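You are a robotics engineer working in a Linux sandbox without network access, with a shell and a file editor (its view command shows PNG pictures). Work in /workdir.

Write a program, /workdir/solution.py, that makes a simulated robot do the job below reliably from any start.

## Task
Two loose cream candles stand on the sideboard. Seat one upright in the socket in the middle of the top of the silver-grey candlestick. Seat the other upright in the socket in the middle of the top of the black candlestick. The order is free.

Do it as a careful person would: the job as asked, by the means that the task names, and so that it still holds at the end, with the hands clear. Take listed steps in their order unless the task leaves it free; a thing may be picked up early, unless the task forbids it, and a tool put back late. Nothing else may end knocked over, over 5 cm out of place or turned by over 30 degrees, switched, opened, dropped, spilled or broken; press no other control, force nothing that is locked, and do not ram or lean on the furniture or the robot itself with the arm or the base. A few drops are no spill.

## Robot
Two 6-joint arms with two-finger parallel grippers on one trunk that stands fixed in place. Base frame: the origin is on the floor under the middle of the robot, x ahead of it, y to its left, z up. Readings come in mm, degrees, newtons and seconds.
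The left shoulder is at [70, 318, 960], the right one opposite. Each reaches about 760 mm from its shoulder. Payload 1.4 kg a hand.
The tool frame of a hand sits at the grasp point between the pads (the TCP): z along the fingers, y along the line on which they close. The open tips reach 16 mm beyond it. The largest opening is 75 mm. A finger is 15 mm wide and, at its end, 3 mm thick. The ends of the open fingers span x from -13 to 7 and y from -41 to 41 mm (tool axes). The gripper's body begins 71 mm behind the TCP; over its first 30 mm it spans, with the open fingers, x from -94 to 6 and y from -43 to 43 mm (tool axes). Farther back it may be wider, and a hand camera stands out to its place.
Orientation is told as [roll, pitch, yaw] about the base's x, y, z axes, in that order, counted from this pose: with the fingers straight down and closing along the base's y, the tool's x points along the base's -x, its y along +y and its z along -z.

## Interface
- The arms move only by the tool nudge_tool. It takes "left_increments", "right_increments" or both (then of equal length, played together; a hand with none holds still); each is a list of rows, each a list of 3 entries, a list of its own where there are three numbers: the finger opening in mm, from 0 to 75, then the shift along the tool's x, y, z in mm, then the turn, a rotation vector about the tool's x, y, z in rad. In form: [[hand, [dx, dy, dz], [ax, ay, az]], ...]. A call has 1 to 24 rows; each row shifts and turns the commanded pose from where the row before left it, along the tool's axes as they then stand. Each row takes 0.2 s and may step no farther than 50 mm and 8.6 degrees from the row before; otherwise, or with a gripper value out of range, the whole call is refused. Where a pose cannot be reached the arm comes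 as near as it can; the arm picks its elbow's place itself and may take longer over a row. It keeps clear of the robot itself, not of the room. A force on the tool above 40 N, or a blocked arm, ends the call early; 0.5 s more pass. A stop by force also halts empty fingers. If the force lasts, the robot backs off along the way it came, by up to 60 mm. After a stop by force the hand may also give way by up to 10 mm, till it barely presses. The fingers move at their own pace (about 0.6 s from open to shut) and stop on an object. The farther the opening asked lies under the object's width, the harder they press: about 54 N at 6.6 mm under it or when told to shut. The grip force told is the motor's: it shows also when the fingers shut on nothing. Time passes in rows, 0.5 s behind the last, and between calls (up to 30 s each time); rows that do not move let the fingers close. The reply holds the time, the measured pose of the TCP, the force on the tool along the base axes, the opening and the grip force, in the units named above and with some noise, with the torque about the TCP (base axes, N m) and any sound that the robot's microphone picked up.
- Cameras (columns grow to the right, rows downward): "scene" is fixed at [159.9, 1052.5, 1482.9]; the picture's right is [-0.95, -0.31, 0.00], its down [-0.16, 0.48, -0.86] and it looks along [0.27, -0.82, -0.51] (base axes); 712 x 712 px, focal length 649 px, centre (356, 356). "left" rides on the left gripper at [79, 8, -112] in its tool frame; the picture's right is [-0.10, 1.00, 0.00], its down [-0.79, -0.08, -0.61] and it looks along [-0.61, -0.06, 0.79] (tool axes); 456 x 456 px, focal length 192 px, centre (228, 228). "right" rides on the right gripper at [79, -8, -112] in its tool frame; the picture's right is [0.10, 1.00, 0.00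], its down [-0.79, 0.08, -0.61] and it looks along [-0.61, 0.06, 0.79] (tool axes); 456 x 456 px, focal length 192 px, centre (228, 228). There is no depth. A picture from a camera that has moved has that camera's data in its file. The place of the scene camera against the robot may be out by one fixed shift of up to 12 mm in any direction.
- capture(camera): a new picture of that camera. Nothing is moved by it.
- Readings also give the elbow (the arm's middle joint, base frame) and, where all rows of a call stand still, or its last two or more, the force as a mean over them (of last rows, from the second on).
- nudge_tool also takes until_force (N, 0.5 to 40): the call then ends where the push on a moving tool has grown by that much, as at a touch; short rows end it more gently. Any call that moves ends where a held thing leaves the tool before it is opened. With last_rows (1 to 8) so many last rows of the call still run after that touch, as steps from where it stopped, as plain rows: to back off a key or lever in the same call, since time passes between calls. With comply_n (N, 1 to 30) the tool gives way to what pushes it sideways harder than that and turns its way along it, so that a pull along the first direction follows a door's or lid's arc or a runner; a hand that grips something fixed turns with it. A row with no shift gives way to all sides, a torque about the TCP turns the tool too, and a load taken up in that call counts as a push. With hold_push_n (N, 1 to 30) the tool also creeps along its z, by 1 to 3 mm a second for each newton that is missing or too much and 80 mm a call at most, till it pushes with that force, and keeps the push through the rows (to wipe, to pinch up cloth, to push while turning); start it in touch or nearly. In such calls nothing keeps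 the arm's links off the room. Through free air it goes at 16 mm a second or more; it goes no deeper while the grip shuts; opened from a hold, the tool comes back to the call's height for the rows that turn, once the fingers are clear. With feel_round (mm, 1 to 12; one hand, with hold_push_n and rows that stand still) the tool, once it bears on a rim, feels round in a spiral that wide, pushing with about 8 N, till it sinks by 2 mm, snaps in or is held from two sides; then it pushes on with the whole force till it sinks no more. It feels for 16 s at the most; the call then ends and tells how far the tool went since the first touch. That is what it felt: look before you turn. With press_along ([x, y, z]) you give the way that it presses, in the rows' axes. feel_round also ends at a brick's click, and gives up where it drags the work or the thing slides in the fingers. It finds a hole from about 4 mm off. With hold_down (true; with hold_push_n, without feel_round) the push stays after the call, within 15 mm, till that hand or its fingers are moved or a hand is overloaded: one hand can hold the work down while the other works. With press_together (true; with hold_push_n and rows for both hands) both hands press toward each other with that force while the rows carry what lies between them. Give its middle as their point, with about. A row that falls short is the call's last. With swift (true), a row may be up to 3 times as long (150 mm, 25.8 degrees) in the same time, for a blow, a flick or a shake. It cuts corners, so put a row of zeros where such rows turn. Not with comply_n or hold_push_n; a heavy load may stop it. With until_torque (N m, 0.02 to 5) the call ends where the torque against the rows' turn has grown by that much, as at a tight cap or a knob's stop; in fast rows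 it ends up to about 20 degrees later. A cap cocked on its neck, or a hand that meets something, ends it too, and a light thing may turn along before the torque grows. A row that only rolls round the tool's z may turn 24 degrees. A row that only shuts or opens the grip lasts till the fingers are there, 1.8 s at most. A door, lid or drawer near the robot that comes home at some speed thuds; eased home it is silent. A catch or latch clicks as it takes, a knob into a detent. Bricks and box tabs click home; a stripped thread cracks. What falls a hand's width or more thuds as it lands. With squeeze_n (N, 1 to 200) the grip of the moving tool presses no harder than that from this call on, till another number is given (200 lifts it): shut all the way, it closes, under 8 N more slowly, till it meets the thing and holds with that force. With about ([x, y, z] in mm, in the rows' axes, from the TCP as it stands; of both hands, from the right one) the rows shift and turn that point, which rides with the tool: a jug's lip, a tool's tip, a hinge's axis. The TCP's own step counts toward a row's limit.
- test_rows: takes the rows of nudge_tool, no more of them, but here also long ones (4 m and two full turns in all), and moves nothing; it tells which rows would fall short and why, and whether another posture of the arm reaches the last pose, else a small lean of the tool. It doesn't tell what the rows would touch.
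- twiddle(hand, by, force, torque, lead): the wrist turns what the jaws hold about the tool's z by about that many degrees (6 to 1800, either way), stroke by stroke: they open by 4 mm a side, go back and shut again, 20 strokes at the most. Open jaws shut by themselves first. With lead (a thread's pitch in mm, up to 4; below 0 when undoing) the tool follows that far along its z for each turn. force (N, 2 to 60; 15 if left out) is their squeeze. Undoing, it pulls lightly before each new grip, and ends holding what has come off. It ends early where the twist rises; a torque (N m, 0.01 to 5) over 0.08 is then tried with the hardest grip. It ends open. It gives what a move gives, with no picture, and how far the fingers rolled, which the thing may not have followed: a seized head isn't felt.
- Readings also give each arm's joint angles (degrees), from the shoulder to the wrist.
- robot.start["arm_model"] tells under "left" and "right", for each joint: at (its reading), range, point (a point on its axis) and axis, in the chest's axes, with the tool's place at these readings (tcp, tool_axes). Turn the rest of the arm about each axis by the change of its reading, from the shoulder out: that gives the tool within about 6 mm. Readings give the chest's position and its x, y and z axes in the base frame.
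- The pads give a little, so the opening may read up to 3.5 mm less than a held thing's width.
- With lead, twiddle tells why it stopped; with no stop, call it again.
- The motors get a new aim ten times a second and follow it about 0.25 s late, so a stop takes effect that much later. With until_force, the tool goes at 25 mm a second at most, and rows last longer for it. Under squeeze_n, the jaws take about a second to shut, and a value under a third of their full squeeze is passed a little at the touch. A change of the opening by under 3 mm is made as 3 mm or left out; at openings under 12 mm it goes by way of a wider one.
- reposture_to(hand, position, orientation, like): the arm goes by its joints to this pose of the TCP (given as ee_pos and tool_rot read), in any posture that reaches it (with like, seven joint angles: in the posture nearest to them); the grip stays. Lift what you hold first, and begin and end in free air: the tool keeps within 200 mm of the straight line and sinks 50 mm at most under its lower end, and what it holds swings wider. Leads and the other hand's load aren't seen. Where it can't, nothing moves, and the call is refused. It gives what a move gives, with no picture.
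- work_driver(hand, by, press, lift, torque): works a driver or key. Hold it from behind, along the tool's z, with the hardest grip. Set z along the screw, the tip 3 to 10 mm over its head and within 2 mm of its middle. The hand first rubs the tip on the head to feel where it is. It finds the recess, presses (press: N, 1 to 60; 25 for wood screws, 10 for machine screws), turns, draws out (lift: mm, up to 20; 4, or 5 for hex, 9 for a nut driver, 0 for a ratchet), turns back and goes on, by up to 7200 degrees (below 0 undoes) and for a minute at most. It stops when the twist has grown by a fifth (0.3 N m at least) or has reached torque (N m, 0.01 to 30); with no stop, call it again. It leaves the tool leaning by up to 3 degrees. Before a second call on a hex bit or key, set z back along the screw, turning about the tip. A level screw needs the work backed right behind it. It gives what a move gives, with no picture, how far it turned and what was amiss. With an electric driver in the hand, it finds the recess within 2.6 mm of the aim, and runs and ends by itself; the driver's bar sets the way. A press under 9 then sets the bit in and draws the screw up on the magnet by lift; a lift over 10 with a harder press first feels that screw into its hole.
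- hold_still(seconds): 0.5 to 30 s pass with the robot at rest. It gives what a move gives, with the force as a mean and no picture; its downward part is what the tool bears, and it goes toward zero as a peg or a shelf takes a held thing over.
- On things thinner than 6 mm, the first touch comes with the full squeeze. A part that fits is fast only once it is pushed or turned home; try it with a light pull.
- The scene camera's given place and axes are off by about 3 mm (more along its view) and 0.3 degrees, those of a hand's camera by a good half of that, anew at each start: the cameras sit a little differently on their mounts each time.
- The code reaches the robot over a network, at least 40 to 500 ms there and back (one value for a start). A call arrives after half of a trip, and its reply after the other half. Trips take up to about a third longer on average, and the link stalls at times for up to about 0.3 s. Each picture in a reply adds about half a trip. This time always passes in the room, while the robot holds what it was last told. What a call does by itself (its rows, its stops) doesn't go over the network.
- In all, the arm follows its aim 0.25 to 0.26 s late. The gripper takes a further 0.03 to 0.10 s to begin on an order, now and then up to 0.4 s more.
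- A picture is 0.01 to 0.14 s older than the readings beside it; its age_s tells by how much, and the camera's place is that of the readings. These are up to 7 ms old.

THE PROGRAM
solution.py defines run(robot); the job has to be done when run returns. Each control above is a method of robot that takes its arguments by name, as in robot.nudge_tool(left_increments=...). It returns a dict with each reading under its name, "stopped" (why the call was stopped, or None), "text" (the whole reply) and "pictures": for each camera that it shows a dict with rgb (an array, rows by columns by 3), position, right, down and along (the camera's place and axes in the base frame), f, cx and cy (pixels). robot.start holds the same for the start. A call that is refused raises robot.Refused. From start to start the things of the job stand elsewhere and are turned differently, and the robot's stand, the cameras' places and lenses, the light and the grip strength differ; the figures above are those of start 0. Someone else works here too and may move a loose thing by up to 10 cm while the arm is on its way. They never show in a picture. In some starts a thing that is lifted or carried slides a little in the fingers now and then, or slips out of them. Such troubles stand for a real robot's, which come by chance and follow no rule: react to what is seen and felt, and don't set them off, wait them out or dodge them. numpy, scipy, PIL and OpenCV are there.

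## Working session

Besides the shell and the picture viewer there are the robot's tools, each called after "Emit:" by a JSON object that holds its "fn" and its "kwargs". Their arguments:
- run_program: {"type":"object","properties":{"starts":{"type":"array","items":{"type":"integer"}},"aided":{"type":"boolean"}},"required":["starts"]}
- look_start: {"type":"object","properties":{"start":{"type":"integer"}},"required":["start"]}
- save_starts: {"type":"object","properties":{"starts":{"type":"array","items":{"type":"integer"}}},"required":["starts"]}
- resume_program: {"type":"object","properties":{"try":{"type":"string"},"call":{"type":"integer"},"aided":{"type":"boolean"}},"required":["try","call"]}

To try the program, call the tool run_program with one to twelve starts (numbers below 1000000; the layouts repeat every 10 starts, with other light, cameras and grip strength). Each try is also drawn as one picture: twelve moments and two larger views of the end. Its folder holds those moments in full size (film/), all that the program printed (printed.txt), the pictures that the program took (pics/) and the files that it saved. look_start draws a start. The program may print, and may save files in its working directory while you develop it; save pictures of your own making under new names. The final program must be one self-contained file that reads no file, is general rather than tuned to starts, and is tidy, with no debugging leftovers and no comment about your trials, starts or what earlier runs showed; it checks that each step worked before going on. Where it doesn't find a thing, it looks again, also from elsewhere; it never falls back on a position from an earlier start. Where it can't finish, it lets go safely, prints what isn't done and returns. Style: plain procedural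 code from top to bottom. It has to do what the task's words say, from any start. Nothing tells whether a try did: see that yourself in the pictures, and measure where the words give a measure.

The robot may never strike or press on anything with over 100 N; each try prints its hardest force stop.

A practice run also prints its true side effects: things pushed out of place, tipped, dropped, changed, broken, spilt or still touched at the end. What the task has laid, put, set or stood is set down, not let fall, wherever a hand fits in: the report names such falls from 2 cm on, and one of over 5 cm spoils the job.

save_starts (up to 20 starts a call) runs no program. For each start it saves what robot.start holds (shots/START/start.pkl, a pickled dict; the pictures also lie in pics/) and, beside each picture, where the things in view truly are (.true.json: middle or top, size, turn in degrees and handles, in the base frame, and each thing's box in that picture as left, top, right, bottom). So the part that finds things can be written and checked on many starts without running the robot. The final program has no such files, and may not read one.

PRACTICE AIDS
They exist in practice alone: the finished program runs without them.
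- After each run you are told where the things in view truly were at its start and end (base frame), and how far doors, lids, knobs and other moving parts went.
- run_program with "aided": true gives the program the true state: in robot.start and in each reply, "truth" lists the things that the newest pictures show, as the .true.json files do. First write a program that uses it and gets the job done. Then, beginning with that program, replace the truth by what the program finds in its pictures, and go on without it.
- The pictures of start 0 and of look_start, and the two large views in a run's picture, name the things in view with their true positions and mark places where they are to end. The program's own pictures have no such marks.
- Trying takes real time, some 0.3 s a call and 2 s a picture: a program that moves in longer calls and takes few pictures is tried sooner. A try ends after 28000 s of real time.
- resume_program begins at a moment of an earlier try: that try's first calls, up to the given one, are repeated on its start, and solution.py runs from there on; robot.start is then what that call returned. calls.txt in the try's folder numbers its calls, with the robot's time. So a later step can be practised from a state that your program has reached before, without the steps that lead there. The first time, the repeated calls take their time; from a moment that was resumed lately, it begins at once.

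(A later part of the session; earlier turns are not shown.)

```bash
cd /workdir && ls && wc -l src/*.py dev/*.py && cat src/p1_base.py src/p2_vision.py
```

```text
dev
pics
runs
shots
solution.py
src
start0
  121 src/p1_base.py
  201 src/p2_vision.py
  193 src/p3_world.py
  170 src/p4_plan.py
  133 src/p5_move.py
  129 src/p6_job.py
   19 dev/base.py
   49 dev/calib.py
   25 dev/calib2.py
   38 dev/common.py
   19 dev/debug.py
   24 dev/e1.py
   17 dev/e2.py
   15 dev/e3.py
    9 dev/e4.py
    8 dev/e5.py
   17 dev/hand.py
   22 dev/hand2.py
   21 dev/kin.py
   29 dev/prof.py
    8 dev/st.py
    4 dev/state.py
   15 dev/t_plan.py
   15 dev/t_pp.py
   22 dev/t_survey.py
   20 dev/t_truth.py
   85 dev/vis.py
 1428 total
"""Seat two loose candles upright in the silver-grey and the black candlestick.

The hand cameras find the things by fitting their outlines, and the same fits
tell how far each joint truly is from its reading.  A candle is taken from the
side, brought over a socket, hooked into it with a slight lean, straightened
and lowered.  Lengths are in mm, angles in degrees unless they are vectors.
"""
import itertools
from types import SimpleNamespace

import cv2
import numpy as np
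from scipy.spatial.transform import Rotation

UP = np.array([0.0, 0.0, 1.0])
HANDS = ("left", "right")
SIDE = {"left": 1, "right": -1}
JOINTS = [0, 1, 3, 4, 5, 6]
FINGERS_DOWN = np.diag([-1.0, 1.0, -1.0])

TOP_Z = 880.0
CANDLE_RADIUS = 10.0
CANDLE_LENGTH = 75.0
SOCKET_DEPTH = 16.0
HEIGHT = {"candle": CANDLE_LENGTH, "silver": 136.0, "black": 186.0}


def candlestick_profile(height):
    """Radius and height of the corners of a candlestick, from the foot to the bore."""
    floor = height - SOCKET_DEPTH
    return np.array([(34.8, 0), (24.8, 12.6), (7.05, 20.1), (12.55, floor / 2), (6.25, floor - 20.4),
                     (17.8, floor), (13.4, floor + 0.001), (13.4, height), (10.4, height + 0.001)])


PROFILE = {"candle": np.array([(CANDLE_RADIUS, 0), (CANDLE_RADIUS, CANDLE_LENGTH)]),
           "silver": candlestick_profile(HEIGHT["silver"]),
           "black": candlestick_profile(HEIGHT["black"])}
BRIGHTER_THAN_TOP = {"candle": 1, "silver": 0, "black": -1}


# ---------------------------------------------------------------- geometry

def unit(v):
    return v / (np.linalg.norm(v, axis=-1, keepdims=True) + 1e-12)


def turn(vector):
    """Rotation matrices of rotation vectors."""
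    return Rotation.from_rotvec(vector).as_matrix()


def turn_vector(matrix):
    return Rotation.from_matrix(matrix).as_rotvec()


def angle_between(a, b):
    return np.degrees(np.arccos(np.clip(a @ b, -1, 1)))


def cross_matrix(v):
    return np.array([[0, -v[2], v[1]], [v[2], 0, -v[0]], [-v[1], v[0], 0]])


def orientation(roll_pitch_yaw):
    return Rotation.from_euler("xyz", roll_pitch_yaw, degrees=True).as_matrix() @ FINGERS_DOWN


def hand_axes(pitch, yaw):
    """Tool axes with the fingers raised by pitch from straight down, towards the heading yaw."""
    return orientation([0, -pitch, yaw])


def heading(yaw):
    return np.array([np.cos(np.radians(yaw)), np.sin(np.radians(yaw)), 0.0])


# ---------------------------------------------------------------- arm model

def read_arm_model(start, hand):
    model = start["arm_model"][hand]
    chest = np.array(start["chest position"], float)
    point = np.array(model["point"], float)[JOINTS] + chest
    u, _, v = np.linalg.svd(np.array(model["tool_axes"], float).T)
    return SimpleNamespace(at=np.radians(model["at"])[JOINTS], limits=np.radians(model["range"])[JOINTS],
                           point=point, axis=unit(np.array(model["axis"], float)[JOINTS]),
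                           tcp=np.array(model["tcp"], float) + chest, axes=u @ v,
                           span=np.linalg.norm(np.diff(point[1:4], axis=0), axis=1).sum())


def forward(arm, joints):
    """TCP, tool axes, joint points and joint axes for one or many sets of joint angles."""
    change = np.atleast_2d(joints) - arm.at
    rot, shift = np.tile(np.eye(3), (len(change), 1, 1)), np.zeros((len(change), 3))
    points, axes = [], []
    for j in range(6):
        points.append(rot @ arm.point[j] + shift)
        axes.append(rot @ arm.axis[j])
        rot = rot @ turn(change[:, j, None] * arm.axis[j])
        shift = points[j] - rot @ arm.point[j]
    result = rot @ arm.tcp + shift, rot @ arm.axes, np.stack(points, 1), np.stack(axes, 1)
    return result if np.ndim(joints) == 2 else tuple(part[0] for part in result)


def inverse(arm, positions, rotations):
    """Elbow-up joint angles for many poses, and by how much each pose is missed."""
    joints = np.tile(np.radians([0.0, 10, 90, 45, 90, 0]), (len(positions), 1))
    offset = positions - arm.point[0]
    joints[:, 0] = np.arctan2(offset[:, 1], offset[:, 0]) * arm.axis[0, 2]
    low, high = arm.limits[:, 0] + 0.03, arm.limits[:, 1] - 0.03
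    low[2] = np.radians(18)
    for _ in range(25):
        tcp, rot, points, axes = forward(arm, joints)
        error = np.c_[positions - tcp, 200 * turn_vector(rotations @ rot.transpose(0, 2, 1))]
        if np.abs(error).max() < 0.005:
            break
        slope = np.concatenate([np.cross(axes, tcp[:, None] - points), 200 * axes], 2)
        step = np.linalg.solve(slope @ slope.transpose(0, 2, 1) + 9 * np.eye(6), slope @ error[..., None])[..., 0]
        joints = np.clip(joints + step / np.maximum(1, np.abs(step).max(1, keepdims=True) / 0.4), low, high)
    return joints, np.linalg.norm(error, axis=1)


# ---------------------------------------------------------------- outlines in pictures

def outline(profile, distance, height, step, creases):
    """Visible edge points and tangents of a turned shape whose eye is at [distance, 0, height]."""
    eye = np.array([distance, 0, height])
    rise = np.diff(profile, axis=0)
    normals = unit(np.vstack([[0, -1], np.c_[rise[:, 1], -rise[:, 0]], [0, 1]]))
    parts = []

    def add(corner, azimuth, along, outward):
        c, s = np.cos(azimuth), np.sin(azimuth)
        spin = lambda rh: np.c_[rh[..., 0] * c, rh[..., 0] * s, rh[..., 1] + 0 * c]
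        parts.append((spin(corner), np.c_[-s, c, 0 * c] if along is None else spin(along), spin(outward)))

    def facing(normal, corner, azimuth):
        return normal[0] * (distance * np.cos(azimuth) - corner[0]) + normal[1] * (height - corner[1]) > 0

    for i, corner in enumerate(profile):
        count = max(8, int(2 * np.pi * corner[0] / step))
        azimuth = (np.arange(count) + 0.5) / count * 2 * np.pi
        below, above = facing(normals[i], corner, azimuth), facing(normals[i + 1], corner, azimuth)
        sharp = normals[i] @ normals[i + 1] < 0.3 or i == 8
        convex = normals[i, 0] * normals[i + 1, 1] - normals[i, 1] * normals[i + 1, 0] >= 0
        seen = ((below ^ above) | (below & above & creases & sharp)) & convex
        add(corner, azimuth[seen], None, normals[i] + normals[i + 1])
        if i + 1 < len(profile) and rise[i, 1] > 1:
            normal = normals[i + 1]
            cosine = (corner[0] - normal[1] / normal[0] * (height - corner[1])) / distance
            count = max(2, int(np.linalg.norm(rise[i]) / step))
            line = corner + (np.arange(count)[:, None] + 0.5) / count * rise[i]
            for sign in (1, -1) if abs(cosine) < 1 else ():
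                add(line, np.full(count, sign * np.arccos(cosine)), rise[i], normal)
    points, tangents, outward = (np.vstack(part) for part in zip(*parts))
    ray = unit(eye - points)
    probe = points[:, None] + ray[:, None] * np.arange(1.5, 60, 1.5)[:, None]
    solid = np.interp(probe[..., 2], profile[:, 1], profile[:, 0], left=0, right=0)
    seen = (np.hypot(probe[..., 0], probe[..., 1]) > solid - 0.3).all(1)
    tangents = unit(tangents) * np.sign((np.cross(tangents, ray) * outward).sum(1, keepdims=True))
    return points[seen], tangents[seen]


def thing_axes(foot, axis):
    """Axes of turned things given in the camera's frame: x towards the camera, z along the thing."""
    towards = unit((foot * axis).sum(-1, keepdims=True) * axis - foot)
    axis = axis + 0 * towards
    return np.stack([towards, np.cross(axis, towards), axis], -2)


def pixels(view, points):
    return view.f * points[..., :2] / np.maximum(points[..., 2:], 5) + view.centre


def placed_outline(view, kind, foot, axis, spacing, creases=False):
    """Outline points in the camera's frame, their pixels and their outward normals in the picture."""
    axes = thing_axes(foot, axis)
    eye = axes @ -foot
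    scale = np.linalg.norm(foot + axis * HEIGHT[kind] / 2) / view.f
    points, tangents = outline(PROFILE[kind], eye[0], eye[2], spacing * scale, creases and scale < 1.3)
    points = foot + points @ axes
    return points, pixels(view, points), unit(np.cross(points, tangents @ axes)[:, :2])


def lookup(image, spots, outside):
    """Values of an image at the nearest pixels."""
    column, row = np.rint(spots[..., 0]).astype(int), np.rint(spots[..., 1]).astype(int)
    inside = (column >= 2) & (row >= 2) & (column < image.shape[1] - 2) & (row < image.shape[0] - 2)
    values = image[row * inside, column * inside]
    values[~inside] = outside
    return values


def paint_hull(mask, view, points, grow):
    points = points[points[:, 2] > 5]
    if len(points) > 2:
        hull = cv2.convexHull(np.rint(np.clip(pixels(view, points), -2000, 2000)).astype(np.int32))
        cv2.fillConvexPoly(mask, hull, 1)
        cv2.polylines(mask, [hull], True, 1, 2 * grow + 1)


def paint_thing(mask, view, kind, foot, axis, grow=2):
    circle = np.array([heading(a) for a in range(0, 360, 20)])
    axes = thing_axes(foot, axis)
    rings = [foot + (circle * radius + UP * height) @ axes for radius, height in PROFILE[kind]]
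    for lower, upper in zip(rings, rings[1:]):
        paint_hull(mask, view, np.vstack([lower, upper]), grow)


def make_view(picture, hand, joints, tool, opening):
    """A hand camera's picture with its slopes and with the mask of the hand that is in it."""
    u, _, v = np.linalg.svd(np.array([picture["right"], picture["down"], picture["along"]], float).T)
    rgb = np.asarray(picture["rgb"], np.float32)
    grey = rgb.mean(2)
    soft = np.log(cv2.GaussianBlur(grey, (0, 0), 0.9) + 12)
    view = SimpleNamespace(hand=hand, joints=joints, place=np.array(picture["position"], float), axes=u @ v,
                           f=picture["f"], centre=np.array([picture["cx"], picture["cy"]]) - 0.5,
                           rgb=cv2.GaussianBlur(rgb, (0, 0), 0.5), grey=grey,
                           slope=np.dstack(np.gradient(soft)[::-1]), mask=np.zeros(grey.shape, np.uint8))
    view.grain = max(0.5, 1.5 * np.median(np.abs(grey - cv2.blur(grey, (3, 3)))))
    half = opening / 2
    finger = np.array([(7, half + 1, 16), (-7, half + 1, 16), (7, half + 3, 16), (7, half + 1, -66),
                       (7, half + 27, -62), (-88, half + 27, -70), (-88, half + 5, -70)])
    body = np.array(list(itertools.product((-94, 8), (-45, 45), (-66, -105))), float)
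    for part in finger, finger * [1, -1, 1], body:
        paint_hull(view.mask, view, (tool[0] + part @ tool[1].T - view.place) @ view.axes, 2)
    return view


def outline_scores(view, mask, kind, feet, axis, polarity):
    """How well the picture's edges follow the outline at each of many feet, 1 at best."""
    middle = np.median(feet, axis=0)
    eye = thing_axes(middle, axis) @ -middle
    points, tangents = outline(PROFILE[kind], max(eye[0], 60), eye[2], HEIGHT[kind] / 22, False)
    axes = thing_axes(feet, axis).astype(np.float32)
    points = feet[:, None].astype(np.float32) + points.astype(np.float32) @ axes
    normals = unit(np.cross(points, tangents.astype(np.float32) @ axes)[..., :2])
    field = np.dstack([view.slope * (mask == 0)[..., None], mask == 0]).astype(np.float32)
    found = lookup(field, pixels(view, points), 0)
    across = found[..., 0] * normals[..., 0] + found[..., 1] * normals[..., 1]
    along = np.abs(found[..., 0] * normals[..., 1] - found[..., 1] * normals[..., 0])
    across = -polarity * across if polarity else np.abs(across)
    score = (across - along) / (np.hypot(across, along) + (0.04 if polarity else 0.015))
    return score.sum(1) / np.maximum(found[..., 2].sum(1), 0.7 * score.shape[1])


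def nearest_edges(view, spots, normals, reach, polarity):
    """Distance along each normal to the edge next to it, and that edge's contrast."""
    steps = np.arange(-reach - 1, reach + 1.01, 0.25)
    sideways = normals[:, ::-1] * [1, -1]
    lines = 0
    for shift in (-1, 0, 1):
        grid = ((spots + shift * sideways)[:, None] + normals[:, None] * steps[:, None]).astype(np.float32)
        lines = lines + cv2.remap(view.rgb, grid[..., 0], grid[..., 1], cv2.INTER_CUBIC) / 3
    change = lines[:, 4:] - lines[:, :-4]
    contrast = np.maximum(0, -polarity * change.mean(2)) if polarity else np.sqrt((change ** 2).mean(2))
    before, here, after, steps = contrast[:, :-2], contrast[:, 1:-1], contrast[:, 2:], steps[3:-3]
    merit = np.sqrt(here) * ((here >= before) & (here > after)) * np.exp(-0.5 * (steps / reach) ** 2)
    best = np.arange(len(spots)), merit.argmax(1)
    bend = np.minimum(before[best] - 2 * here[best] + after[best], -1e-6)
    return steps[best[1]] + np.clip(0.125 * (before[best] - after[best]) / bend, -0.25, 0.25), here[best] * (merit[best] > 0)


def fit_outline(view, mask, kind, foot, axis, prior, reaches, polarity=0):
    """Fit a thing's foot and axis, in the camera's frame, to the edges near its outline.

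    prior is the information on a shift and a turn from the given pose.  The result has the
    share of the outline in sight, the share of that which lies on edges, and the rows and
    residuals that say what this picture alone tells about the pose.
    """
    total = np.zeros(7)
    weights = np.zeros((7, 7))
    weights[:6, :6], weights[6, 6] = prior, 1 / 0.15 ** 2
    for reach in reaches:
        points, spots, normals = placed_outline(view, kind, foot, axis, 2.0, reach < 2.5)
        free = (lookup(mask, spots, 1) == 0) & (points[:, 2] > 20)
        if free.sum() < 12:
            return None
        points, spots, normals = points[free], spots[free], normals[free]
        offset, contrast = nearest_edges(view, spots, normals, reach, polarity if reach > 2.5 else 0)
        pull = np.c_[normals, -(normals * points[:, :2]).sum(1) / points[:, 2]] * view.f / points[:, 2:]
        slope = np.c_[pull, np.cross(points - foot, pull), np.ones(len(pull))]
        trust = np.clip(contrast / (1.5 + view.grain) - 0.5, 0, 3) / 3 / 0.35 ** 2
        step, total[6] = np.zeros(7), 0
        for spread in np.array([1.0, 0.6, 0.4, 0.3]) * max(reach, 1.6):
            weight = trust / (1 + ((offset - slope @ step) / spread) ** 2) ** 2
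            normal_matrix = slope.T @ (slope * weight[:, None])
            step = np.linalg.solve(normal_matrix + weights, slope.T @ (weight * offset) - weights @ total)
        total += step
        foot, axis = foot + step[:3], turn(step[3:6]) @ axis
    left = offset - slope[:, :6] @ step[:6]
    root = np.sqrt(weight)
    table = np.vstack([np.c_[slope[:, 6], slope[:, :6], left] * root[:, None], np.eye(8)[0] / 0.15])
    rows = np.linalg.qr(table, mode="r")[1:7, 1:]
    return SimpleNamespace(kind=kind, foot=foot, axis=axis, rows=rows[:, :6], residual=rows[:, 6], sight=free.mean(),
                           support=np.mean((np.abs(left - step[6]) < 0.8) & (trust > 0.5)))


def pose_prior(shift, tilt):
    return np.diag([shift ** -2] * 3 + [np.radians(tilt) ** -2] * 3)


def colour_at(view, mask, foot, axis, heights, sideways=0.0):
    """Median colour at some heights of a thing, on its axis or beside it; None where it is hidden."""
    side = thing_axes(foot, axis)[1] * sideways
    spots = pixels(view, np.array([foot + axis * h + side * s for h in heights for s in (1, -1)]))
    spots = spots[lookup(mask, spots, 1) == 0]
    return np.median(lookup(view.rgb, spots, 0), axis=0) + 2 if len(spots) else None


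def has_colour(view, mask, fit):
    """Whether a fitted outline holds the colour of its kind, judged against the top beside it."""
    heights = {"candle": (8, 16, 24, 32, 40), "silver": (2, 5, 8), "black": (40, 60, 80, 100, 120)}[fit.kind]
    inner = colour_at(view, mask, fit.foot, fit.axis, heights, 14 if fit.kind == "silver" else 2)
    outer = colour_at(view, mask, fit.foot, fit.axis, (-12, -6, 0), 48 if fit.kind == "silver" else 24 + 24 * (fit.kind == "black"))
    if inner is None or outer is None:
        return False
    ratio = inner / outer
    if fit.kind == "black":
        return ratio.mean() < 0.75
    return ratio.mean() > (1.4 if fit.kind == "candle" else 1.1) and ratio[2] > 0.6 * ratio[0]
```

```bash
cd /workdir && cat src/p3_world.py src/p4_plan.py
```

```text
# ---------------------------------------------------------------- what is known of arms and things
#
# One Kalman filter holds, for each hand, six joint offsets and the turn and shift of its camera
# on the mount; then the height of the sideboard's top; then x and y of each standing thing.

FIRST = {"left": 0, "right": 12}
TOP = 24


def new_world(start):
    spread = np.r_[np.radians([0.8, 1.0, 0.8, 1.5, 2, 3]), np.radians([0.15] * 3), 1.5, 1.5, 3]
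    return SimpleNamespace(arm={hand: read_arm_model(start, hand) for hand in HANDS}, things=[], last_joints={},
                           state=np.r_[np.zeros(24), TOP_Z], cov=np.diag(np.r_[spread, spread, 3.0] ** 2),
                           plant=np.zeros((0, 4)))


def joint_offsets(world, hand):
    return world.state[FIRST[hand]:FIRST[hand] + 6]


def true_camera(world, view, state=None):
    """True place and axes of a view's camera, and how they shift and turn with the filter's state."""
    state = world.state if state is None else state
    first = FIRST[view.hand]
    offsets, mount_turn, mount_shift = np.split(state[first:first + 12], [6, 9])
    tcp, rot, points, axes = forward(world.arm[view.hand], np.array([view.joints, view.joints + offsets]))
    correction = rot[1] @ rot[0].T
    camera = correction @ view.axes @ turn(mount_turn)
    place = tcp[1] + correction @ (view.place - tcp[0]) + camera @ mount_shift
    slope = np.zeros((6, len(state)))
    slope[:, first:first + 6] = np.c_[np.cross(axes[1], place - points[1]), axes[1]].T
    slope[3:, first + 6:first + 9] = slope[:3, first + 9:first + 12] = camera
    return place, camera, slope


def foot_of(world, thing, state=None):
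    state = world.state if state is None else state
    return state[[thing.index, thing.index + 1, TOP]]


def expected_pose(world, view, thing, state=None):
    """Foot and axis of a standing thing in the camera's frame, and their slope by the state."""
    place, camera, slope = true_camera(world, view, state)
    offset = foot_of(world, thing, state) - place
    shift = cross_matrix(offset) @ slope[3:] - slope[:3]
    shift[[0, 1, 2], [thing.index, thing.index + 1, TOP]] += 1
    return offset @ camera, UP @ camera, np.vstack([camera.T @ shift, -camera.T @ slope[3:]])


def let_joints_wander(world, view):
    """Play and sag change a little with every move of a joint."""
    travel = np.degrees(np.abs(view.joints - world.last_joints.get(view.hand, view.joints)))
    index = FIRST[view.hand] + np.arange(6)
    world.cov[index, index] += np.radians(0.04) ** 2 * (1 + travel / 2)
    world.last_joints[view.hand] = view.joints


def add_thing(world, kind, spot):
    thing = SimpleNamespace(kind=kind, index=len(world.state), seen=0, filled=False)
    world.state = np.r_[world.state, spot[:2]]
    world.cov = np.pad(world.cov, (0, 2))
    world.cov[-2:, -2:] = 60.0 ** 2 * np.eye(2)
    return thing


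def absorb(world, view, thing, fit, limit=30.0):
    """Let a fit correct the filter, unless it contradicts what is known."""
    sight = unit(fit.foot)
    blur = np.zeros((6, 6))
    blur[:3, :3] = (fit.foot @ fit.foot) * (0.001 ** 2 * np.eye(3) + 0.003 ** 2 * np.outer(sight, sight))
    blur[3:, 3:] = np.radians(0.15) ** 2 * np.eye(3)
    noise = np.eye(6) + fit.rows @ blur @ fit.rows.T
    state = world.state
    for _ in range(3):
        foot, axis, slope = expected_pose(world, view, thing, state)
        slope = fit.rows @ slope
        surprise = fit.residual - fit.rows @ np.r_[foot - fit.foot, np.cross(fit.axis, axis)] + slope @ (state - world.state)
        inverse_spread = np.linalg.inv(slope @ world.cov @ slope.T + noise)
        gain = world.cov @ slope.T @ inverse_spread
        state = world.state + gain @ surprise
    fit.surprise = surprise @ inverse_spread @ surprise
    if fit.surprise > limit:
        return False
    cov = world.cov - gain @ slope @ world.cov
    world.state, world.cov = state, (cov + cov.T) / 2
    thing.seen += 1
    return True


def hidden_parts(world, view, thing=None):
    """The view's mask, with the known things that stand before this one."""
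    mask = view.mask.copy()
    if thing is not None:
        distance = np.linalg.norm(expected_pose(world, view, thing)[0])
        for other in world.things:
            foot, axis, _ = expected_pose(world, view, other)
            if other is not thing and np.linalg.norm(foot) < distance:
                paint_thing(mask, view, other.kind, foot, axis)
    return mask


def fit_expected(world, view, thing, mask):
    """Look for a known thing around the place where it should appear; None if it is out of sight."""
    foot, axis, slope = expected_pose(world, view, thing)
    points, spots, _ = placed_outline(view, thing.kind, foot, axis, 3.0)
    if np.mean((lookup(mask, spots, 1) == 0) & (points[:, 2] > 20)) < 0.3:
        return None
    cov = slope @ world.cov @ slope.T + np.linalg.inv(pose_prior(1.5, 0.4))
    pixel = np.linalg.norm(foot + axis * HEIGHT[thing.kind] / 2) / view.f
    sideways = thing_axes(foot, axis)[1]
    upward = unit(np.cross(foot + axis * HEIGHT[thing.kind] / 2, sideways))
    wide = min(24, 3 + 3 * np.sqrt(max(d @ cov[:3, :3] @ d for d in (sideways, upward))) / pixel)
    shifts = np.array(list(itertools.product(np.arange(-wide, wide + 0.1, 1.0), repeat=2)))
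    feet = foot + pixel * shifts @ np.array([sideways, upward])
    polarity = BRIGHTER_THAN_TOP[thing.kind]
    scores = outline_scores(view, mask, thing.kind, feet, axis, polarity)
    start = feet[np.argmax(scores - 0.1 * (shifts ** 2).sum(1) / wide ** 2)]
    return fit_outline(view, mask, thing.kind, start, axis, np.linalg.inv(cov + np.diag([9, 9, 9, 0, 0, 0])),
                       (3, 2, 1.5, 1.5), polarity)


def recognise(world, view, thing, mask=None):
    """True if a known thing is seen in its place, False if it isn't there, None if one can't tell."""
    mask = hidden_parts(world, view, thing) if mask is None else mask
    fit = fit_expected(world, view, thing, mask)
    if fit is None:
        return None
    if fit.support > (0.5 if thing.kind == "silver" else 0.6) and absorb(world, view, thing, fit):
        return True
    return False if fit.sight > 0.5 else None


def spots_on_top(world, view, place, camera):
    """Places on the top, within the arms' reach and in sight, about a pixel or two apart."""
    yaw, distance = np.meshgrid(np.arange(-np.pi / 2, np.pi / 2, 1.6 / view.f), np.exp(np.arange(4.6, 6.7, 0.014)))
    spots = np.c_[place[0] + (distance * np.cos(yaw)).ravel(), place[1] + (distance * np.sin(yaw)).ravel(),
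                  np.full(yaw.size, world.state[TOP])]
    reach = np.hypot(spots[:, 0] - world.arm["left"].point[0, 0], np.abs(spots[:, 1]) - world.arm["left"].point[0, 1])
    spots = spots[(reach < 780) & (spots[:, 0] > 260) & (np.abs(spots[:, 1]) < 650)]
    middle = (spots + 35 * UP - place) @ camera
    return spots[(lookup(view.mask, pixels(view, middle), 1) == 0) & (middle[:, 2] > 40)]


def discover(world, view, kind):
    """Find standing things of a kind that aren't known yet, and take them into the filter."""
    place, camera, slope = true_camera(world, view)
    doubt = np.degrees(np.sqrt(np.trace(slope[3:5] @ world.cov @ slope[3:5].T)))
    mask = view.mask.copy()
    for other in world.things:
        paint_thing(mask, view, other.kind, *expected_pose(world, view, other)[:2])
    polarity = BRIGHTER_THAN_TOP[kind]
    leans = itertools.product((-4, 0, 4), repeat=2) if doubt > 2 else [(0, 0)]
    guesses = []
    for lean in leans:
        leaning = turn(np.radians([*lean, 0])) @ camera
        spots = spots_on_top(world, view, place, leaning)
        if len(spots) == 0:
            continue
        feet = (spots - place) @ leaning
        scores = outline_scores(view, mask, kind, feet, UP @ leaning, polarity)
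        for _ in range(3):
            best = scores.argmax()
            guesses.append((scores[best], feet[best], UP @ leaning))
            scores[np.linalg.norm(spots - spots[best], axis=1) < 25] = -1
    for score, foot, axis in sorted(guesses, key=lambda guess: -guess[0]):
        if score < 0.25:
            break
        fit = fit_outline(view, mask, kind, foot, axis, pose_prior(20, doubt + 0.5), (4, 3, 2, 1.5, 1.5), polarity)
        if fit is None or fit.sight < 0.6 or fit.support < 0.65 or not has_colour(view, mask, fit):
            continue
        place, camera, _ = true_camera(world, view)
        thing = add_thing(world, kind, place + camera @ fit.foot)
        if absorb(world, view, thing, fit, 20.0):
            world.things.append(thing)
            paint_thing(mask, view, kind, fit.foot, fit.axis)


def things_of(world, kind):
    return [thing for thing in world.things if thing.kind == kind]


def study(world, view, wanted):
    """Recognise the known things in a view and search it for the kinds that are wanted."""
    let_joints_wander(world, view)
    found = {}
    for thing in sorted(world.things, key=lambda thing: ("black", "candle", "silver").index(thing.kind)):
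        found[thing.index] = recognise(world, view, thing)
    for kind, count in wanted.items():
        if sum(thing.seen > 1 for thing in things_of(world, kind)) < count:
            discover(world, view, kind)
    return found


# ---------------------------------------------------------------- room for the hand

APPROACH_OPENING = 48.0
HOOK_LEAN = 12.0
HOOK_OFFSET = 2.2


def hand_balls(hand, opening):
    """Balls (x, y, z, radius in the tool's frame) that fill the fingers, the wrist and the camera."""
    finger = np.array([(0, 2, 10, 7), (-6, 5, -8, 11), (-4, 10, -30, 11), (-28, 10, -30, 12), (-4, 15, -55, 13),
                       (-40, 15, -55, 13), (-76, 15, -58, 13)]) + [0, opening / 2, 0, 0]
    body = [(x, y, -82, 20) for x in (-10, -45, -80) for y in (-28, 0, 28)]
    wrist = [(-44, 0, z, 36) for z in range(-115, -250, -32)] + [(-110, 0, -170, 42)]
    camera = [(x, 6 * SIDE[hand], -124, 9) for x in (0, 20, 40, 60)] + [(86, 9 * SIDE[hand], -121.5, 14)]
    return np.vstack([finger, finger * [1, -1, 1, 1], body, wrist, camera])


def obstacles(world, hand, without=()):
    """Upright columns (x, y, radius, top) for all that the hand must keep clear of."""
    idle = world.arm["right" if hand == "left" else "left"].point[0]
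    columns = [(idle[0] + 170, idle[1], 90, 2000), *world.plant]
    for thing in world.things:
        x, y, z = foot_of(world, thing)
        if any(thing is other for other in without):
            continue
        if thing.kind == "candle":
            columns.append((x, y, CANDLE_RADIUS, z + CANDLE_LENGTH + 6))
        else:
            columns += [(x, y, 35, z + 12), (x, y, 17, z + HEIGHT[thing.kind])]
            if thing.filled:
                columns.append((x, y, CANDLE_RADIUS, z + HEIGHT[thing.kind] - SOCKET_DEPTH + CANDLE_LENGTH + 6))
    return np.array(columns)


def judge_poses(world, hand, positions, rotations, balls, columns):
    """For each pose: the room beside the arm, the room over the top, and the reach to spare."""
    arm = world.arm[hand]
    joints, miss = inverse(arm, positions, rotations)
    points = forward(arm, joints)[2]
    share = np.linspace(0, 0.85, 6)[:, None]
    centres = np.concatenate([positions[:, None] + balls[:, :3] @ rotations.transpose(0, 2, 1),
                              points[:, 2:3] * (1 - share) + points[:, 3:4] * share], 1)
    radii = np.r_[balls[:, 3], [38] * 6]
    room = np.full(len(positions), 100.0)
    for x, y, radius, top in columns:
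        beside = np.hypot(centres[..., 0] - x, centres[..., 1] - y) - radius
        above = centres[..., 2] - top
        gap = np.hypot(np.maximum(beside, 0), np.maximum(above, 0)) + np.minimum(np.maximum(beside, above), 0)
        room = np.minimum(room, (gap - radii).min(1))
    over = (centres[..., 2] - radii)[:, :len(hand_balls(hand, 0))].min(1) - world.state[TOP]
    spare = arm.span - np.linalg.norm(points[:, 3] - points[:, 1], axis=1)
    bounds = np.degrees(np.minimum(joints - arm.limits[:, 0], arm.limits[:, 1] - joints)).min(1)
    return room, over, np.where(miss < 0.5, np.minimum(spare, 3 * bounds - 12), -miss - 10)


def pose_costs(room, over, spare):
    """Penalty for tight places and for a stretched arm; huge where a pose can't be used."""
    cost = (np.maximum(0, 32 - room) / 6) ** 2 + (np.maximum(0, 20 - over) / 5) ** 2 + (np.maximum(0, 35 - spare) / 10) ** 2
    return cost + 1e4 * ((room < 3) | (over < 5) | (spare < 1.5))


def bearing(world, hand, point):
    offset = point - world.arm[hand].point[0]
    return np.degrees(np.arctan2(offset[1], offset[0]))


def pulled_in(world, hand, pose, back, height):
    position = pose[0] - heading(bearing(world, hand, pose[0])) * back
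    return np.r_[position[:2], height], pose[1]


def arc(world, hand, start, end, step=25.0):
    """Poses from one to another, swinging about the arm's base; the first is left out."""
    base = world.arm[hand].point[0] * [1, 1, 0]
    swing = [np.radians(bearing(world, hand, pose[0])) for pose in (start, end)]
    (p0, r0), (p1, r1) = [(turn(-a * UP) @ (p - base), turn(-a * UP) @ r) for a, (p, r) in zip(swing, (start, end))]
    twist = turn_vector(r1 @ r0.T)
    count = 1 + int(max(np.linalg.norm(end[0] - start[0]) / step,
                        np.degrees(np.linalg.norm(twist) + abs(swing[1] - swing[0])) / 5))
    share = np.arange(1, count + 1)[:, None] / count
    around = turn((swing[0] + share * (swing[1] - swing[0])) * UP)
    return base + (around @ (p0 + share * (p1 - p0))[..., None])[..., 0], around @ turn(share * twist) @ r0


def find_path(world, hand, start, end, balls, columns):
    """The roomiest of the paths that rise, swing over and sink; None if none is free."""
    paths = [[start, end]]
    lowest = max(start[0][2], end[0][2])
    for rise, out, into in itertools.product((0, 25, 55, 90, 140, 200), (0, 50, 140), (0, 50, 140)):
        if lowest + rise < world.state[TOP] + 350:
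            corners = [pulled_in(world, hand, start, out, lowest + rise), pulled_in(world, hand, end, into, lowest + rise)]
            paths.append([start, *corners, end])
            if into == 50 and rise:
                paths.append([start, pulled_in(world, hand, start, out, start[0][2] + 30 * (out == 0)), *corners, end])
    legs = [[arc(world, hand, a, b, 16.0) for a, b in zip(path, path[1:])] for path in paths]
    poses = [[np.concatenate(part) for part in zip(*leg)] for leg in legs]
    positions, rotations = (np.concatenate(part) for part in zip(*poses))
    room, over, spare = judge_poses(world, hand, positions, rotations, balls, columns)
    room_at_start = judge_poses(world, hand, start[0][None], start[1][None], balls, columns)[0][0]
    near_start = np.linalg.norm(positions - start[0], axis=1) < 20
    room = np.where(near_start & (room > room_at_start - 1), np.maximum(room, 4), room)
    costs = pose_costs(room, over, np.where(spare > 0, spare + 15, spare)) + 0.15
    totals = [part.sum() for part in np.split(costs, np.cumsum([len(p) for p, _ in poses])[:-1])]
    return paths[int(np.argmin(totals))] if min(totals) < 1e4 else None


def grip_for(pitch):
    """Foot and axis, in the tool's frame, of a standing candle taken with this pitch."""
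    camera_drop = 86 * np.sin(np.radians(pitch)) - 121.5 * np.cos(np.radians(pitch)) + 14
    axis = UP @ hand_axes(pitch, 0)
    return -axis * np.clip(camera_drop + 14, 42, 63), axis


def holding_pose(grip, foot, yaw, lean=0.0):
    """The tool's pose that puts a gripped candle's foot at a point, its top leaning back towards the arm."""
    axis = UP * np.cos(np.radians(lean)) - heading(yaw) * np.sin(np.radians(lean))
    across = unit(np.array([0, 1.0, 0]) - grip[1] * grip[1][1])
    wanted = heading(yaw + 90)
    rot = np.c_[np.cross(wanted, axis), wanted, axis] @ np.array([np.cross(across, grip[1]), across, grip[1]])
    return foot - rot @ grip[0], rot


def rim_of(world, stick):
    return foot_of(world, stick) + UP * HEIGHT[stick.kind]


def taking_poses(grip, foot, yaw):
    """From where a standing candle is looked at, and where it is gripped."""
    position, rot = holding_pose(grip, foot, yaw)
    return [(position + UP * 45 - heading(yaw) * 35, rot), (position, rot)]


def seating_poses(grip, rim, yaw):
    """The candle near the socket, over it and in it, then the open hand drawn back."""
    seated = holding_pose(grip, rim - UP * SOCKET_DEPTH, yaw)
    return [holding_pose(grip, rim + UP * 24 - heading(yaw) * 12, yaw, HOOK_LEAN),
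            holding_pose(grip, rim + UP * 10 + heading(yaw) * HOOK_OFFSET, yaw, HOOK_LEAN),
            seated, (seated[0] + UP * 20 - heading(yaw) * 45, seated[1])]


def best_yaw(world, hand, grip, thing, poses_at, without):
    """Cost and heading of the best way to reach a thing with this grip."""
    swerves = np.arange(-60, 61, 10)
    yaws = bearing(world, hand, foot_of(world, thing)) + swerves
    point = foot_of(world, thing) if thing.kind == "candle" else rim_of(world, thing)
    positions, rotations = (np.array(part) for part in zip(*[pose for yaw in yaws for pose in poses_at(grip, point, yaw)]))
    costs = pose_costs(*judge_poses(world, hand, positions, rotations, hand_balls(hand, APPROACH_OPENING),
                                    obstacles(world, hand, (thing, *without))))
    costs = costs.reshape(len(yaws), -1).max(1) + (swerves / 22) ** 2
    return costs.min(), yaws[costs.argmin()]


def plan_next(world, candles, sticks):
    """The best next job, as hand, candle, candlestick, grip and headings, that leaves a good last one."""
    jobs = []
    for hand, pitch in itertools.product(HANDS, (50, 55, 60, 64, 68, 71)):
        grip = grip_for(pitch)
        takes = [(best_yaw(world, hand, grip, candle, taking_poses, ()),
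                  best_yaw(world, hand, grip, candle, taking_poses, candles)) for candle in candles]
        for stick in sticks:
            seat_cost, seat_yaw = best_yaw(world, hand, grip, stick, seating_poses, candles)
            for candle, ((cost, yaw), (later_cost, _)) in zip(candles, takes):
                extra = seat_cost + ((pitch - 50) / 12) ** 2 + np.linalg.norm(foot_of(world, candle) - foot_of(world, stick)) / 200
                jobs.append(SimpleNamespace(hand=hand, candle=candle, stick=stick, grip=grip, take_yaw=yaw, seat_yaw=seat_yaw,
                                            cost=cost + extra, later_cost=later_cost + extra))
    usable = [job for job in jobs if job.cost < 1e4]
    return min(usable, default=None, key=lambda job: job.cost + min(
        [other.later_cost for other in jobs if other.candle is not job.candle and other.stick is not job.stick], default=0))
```

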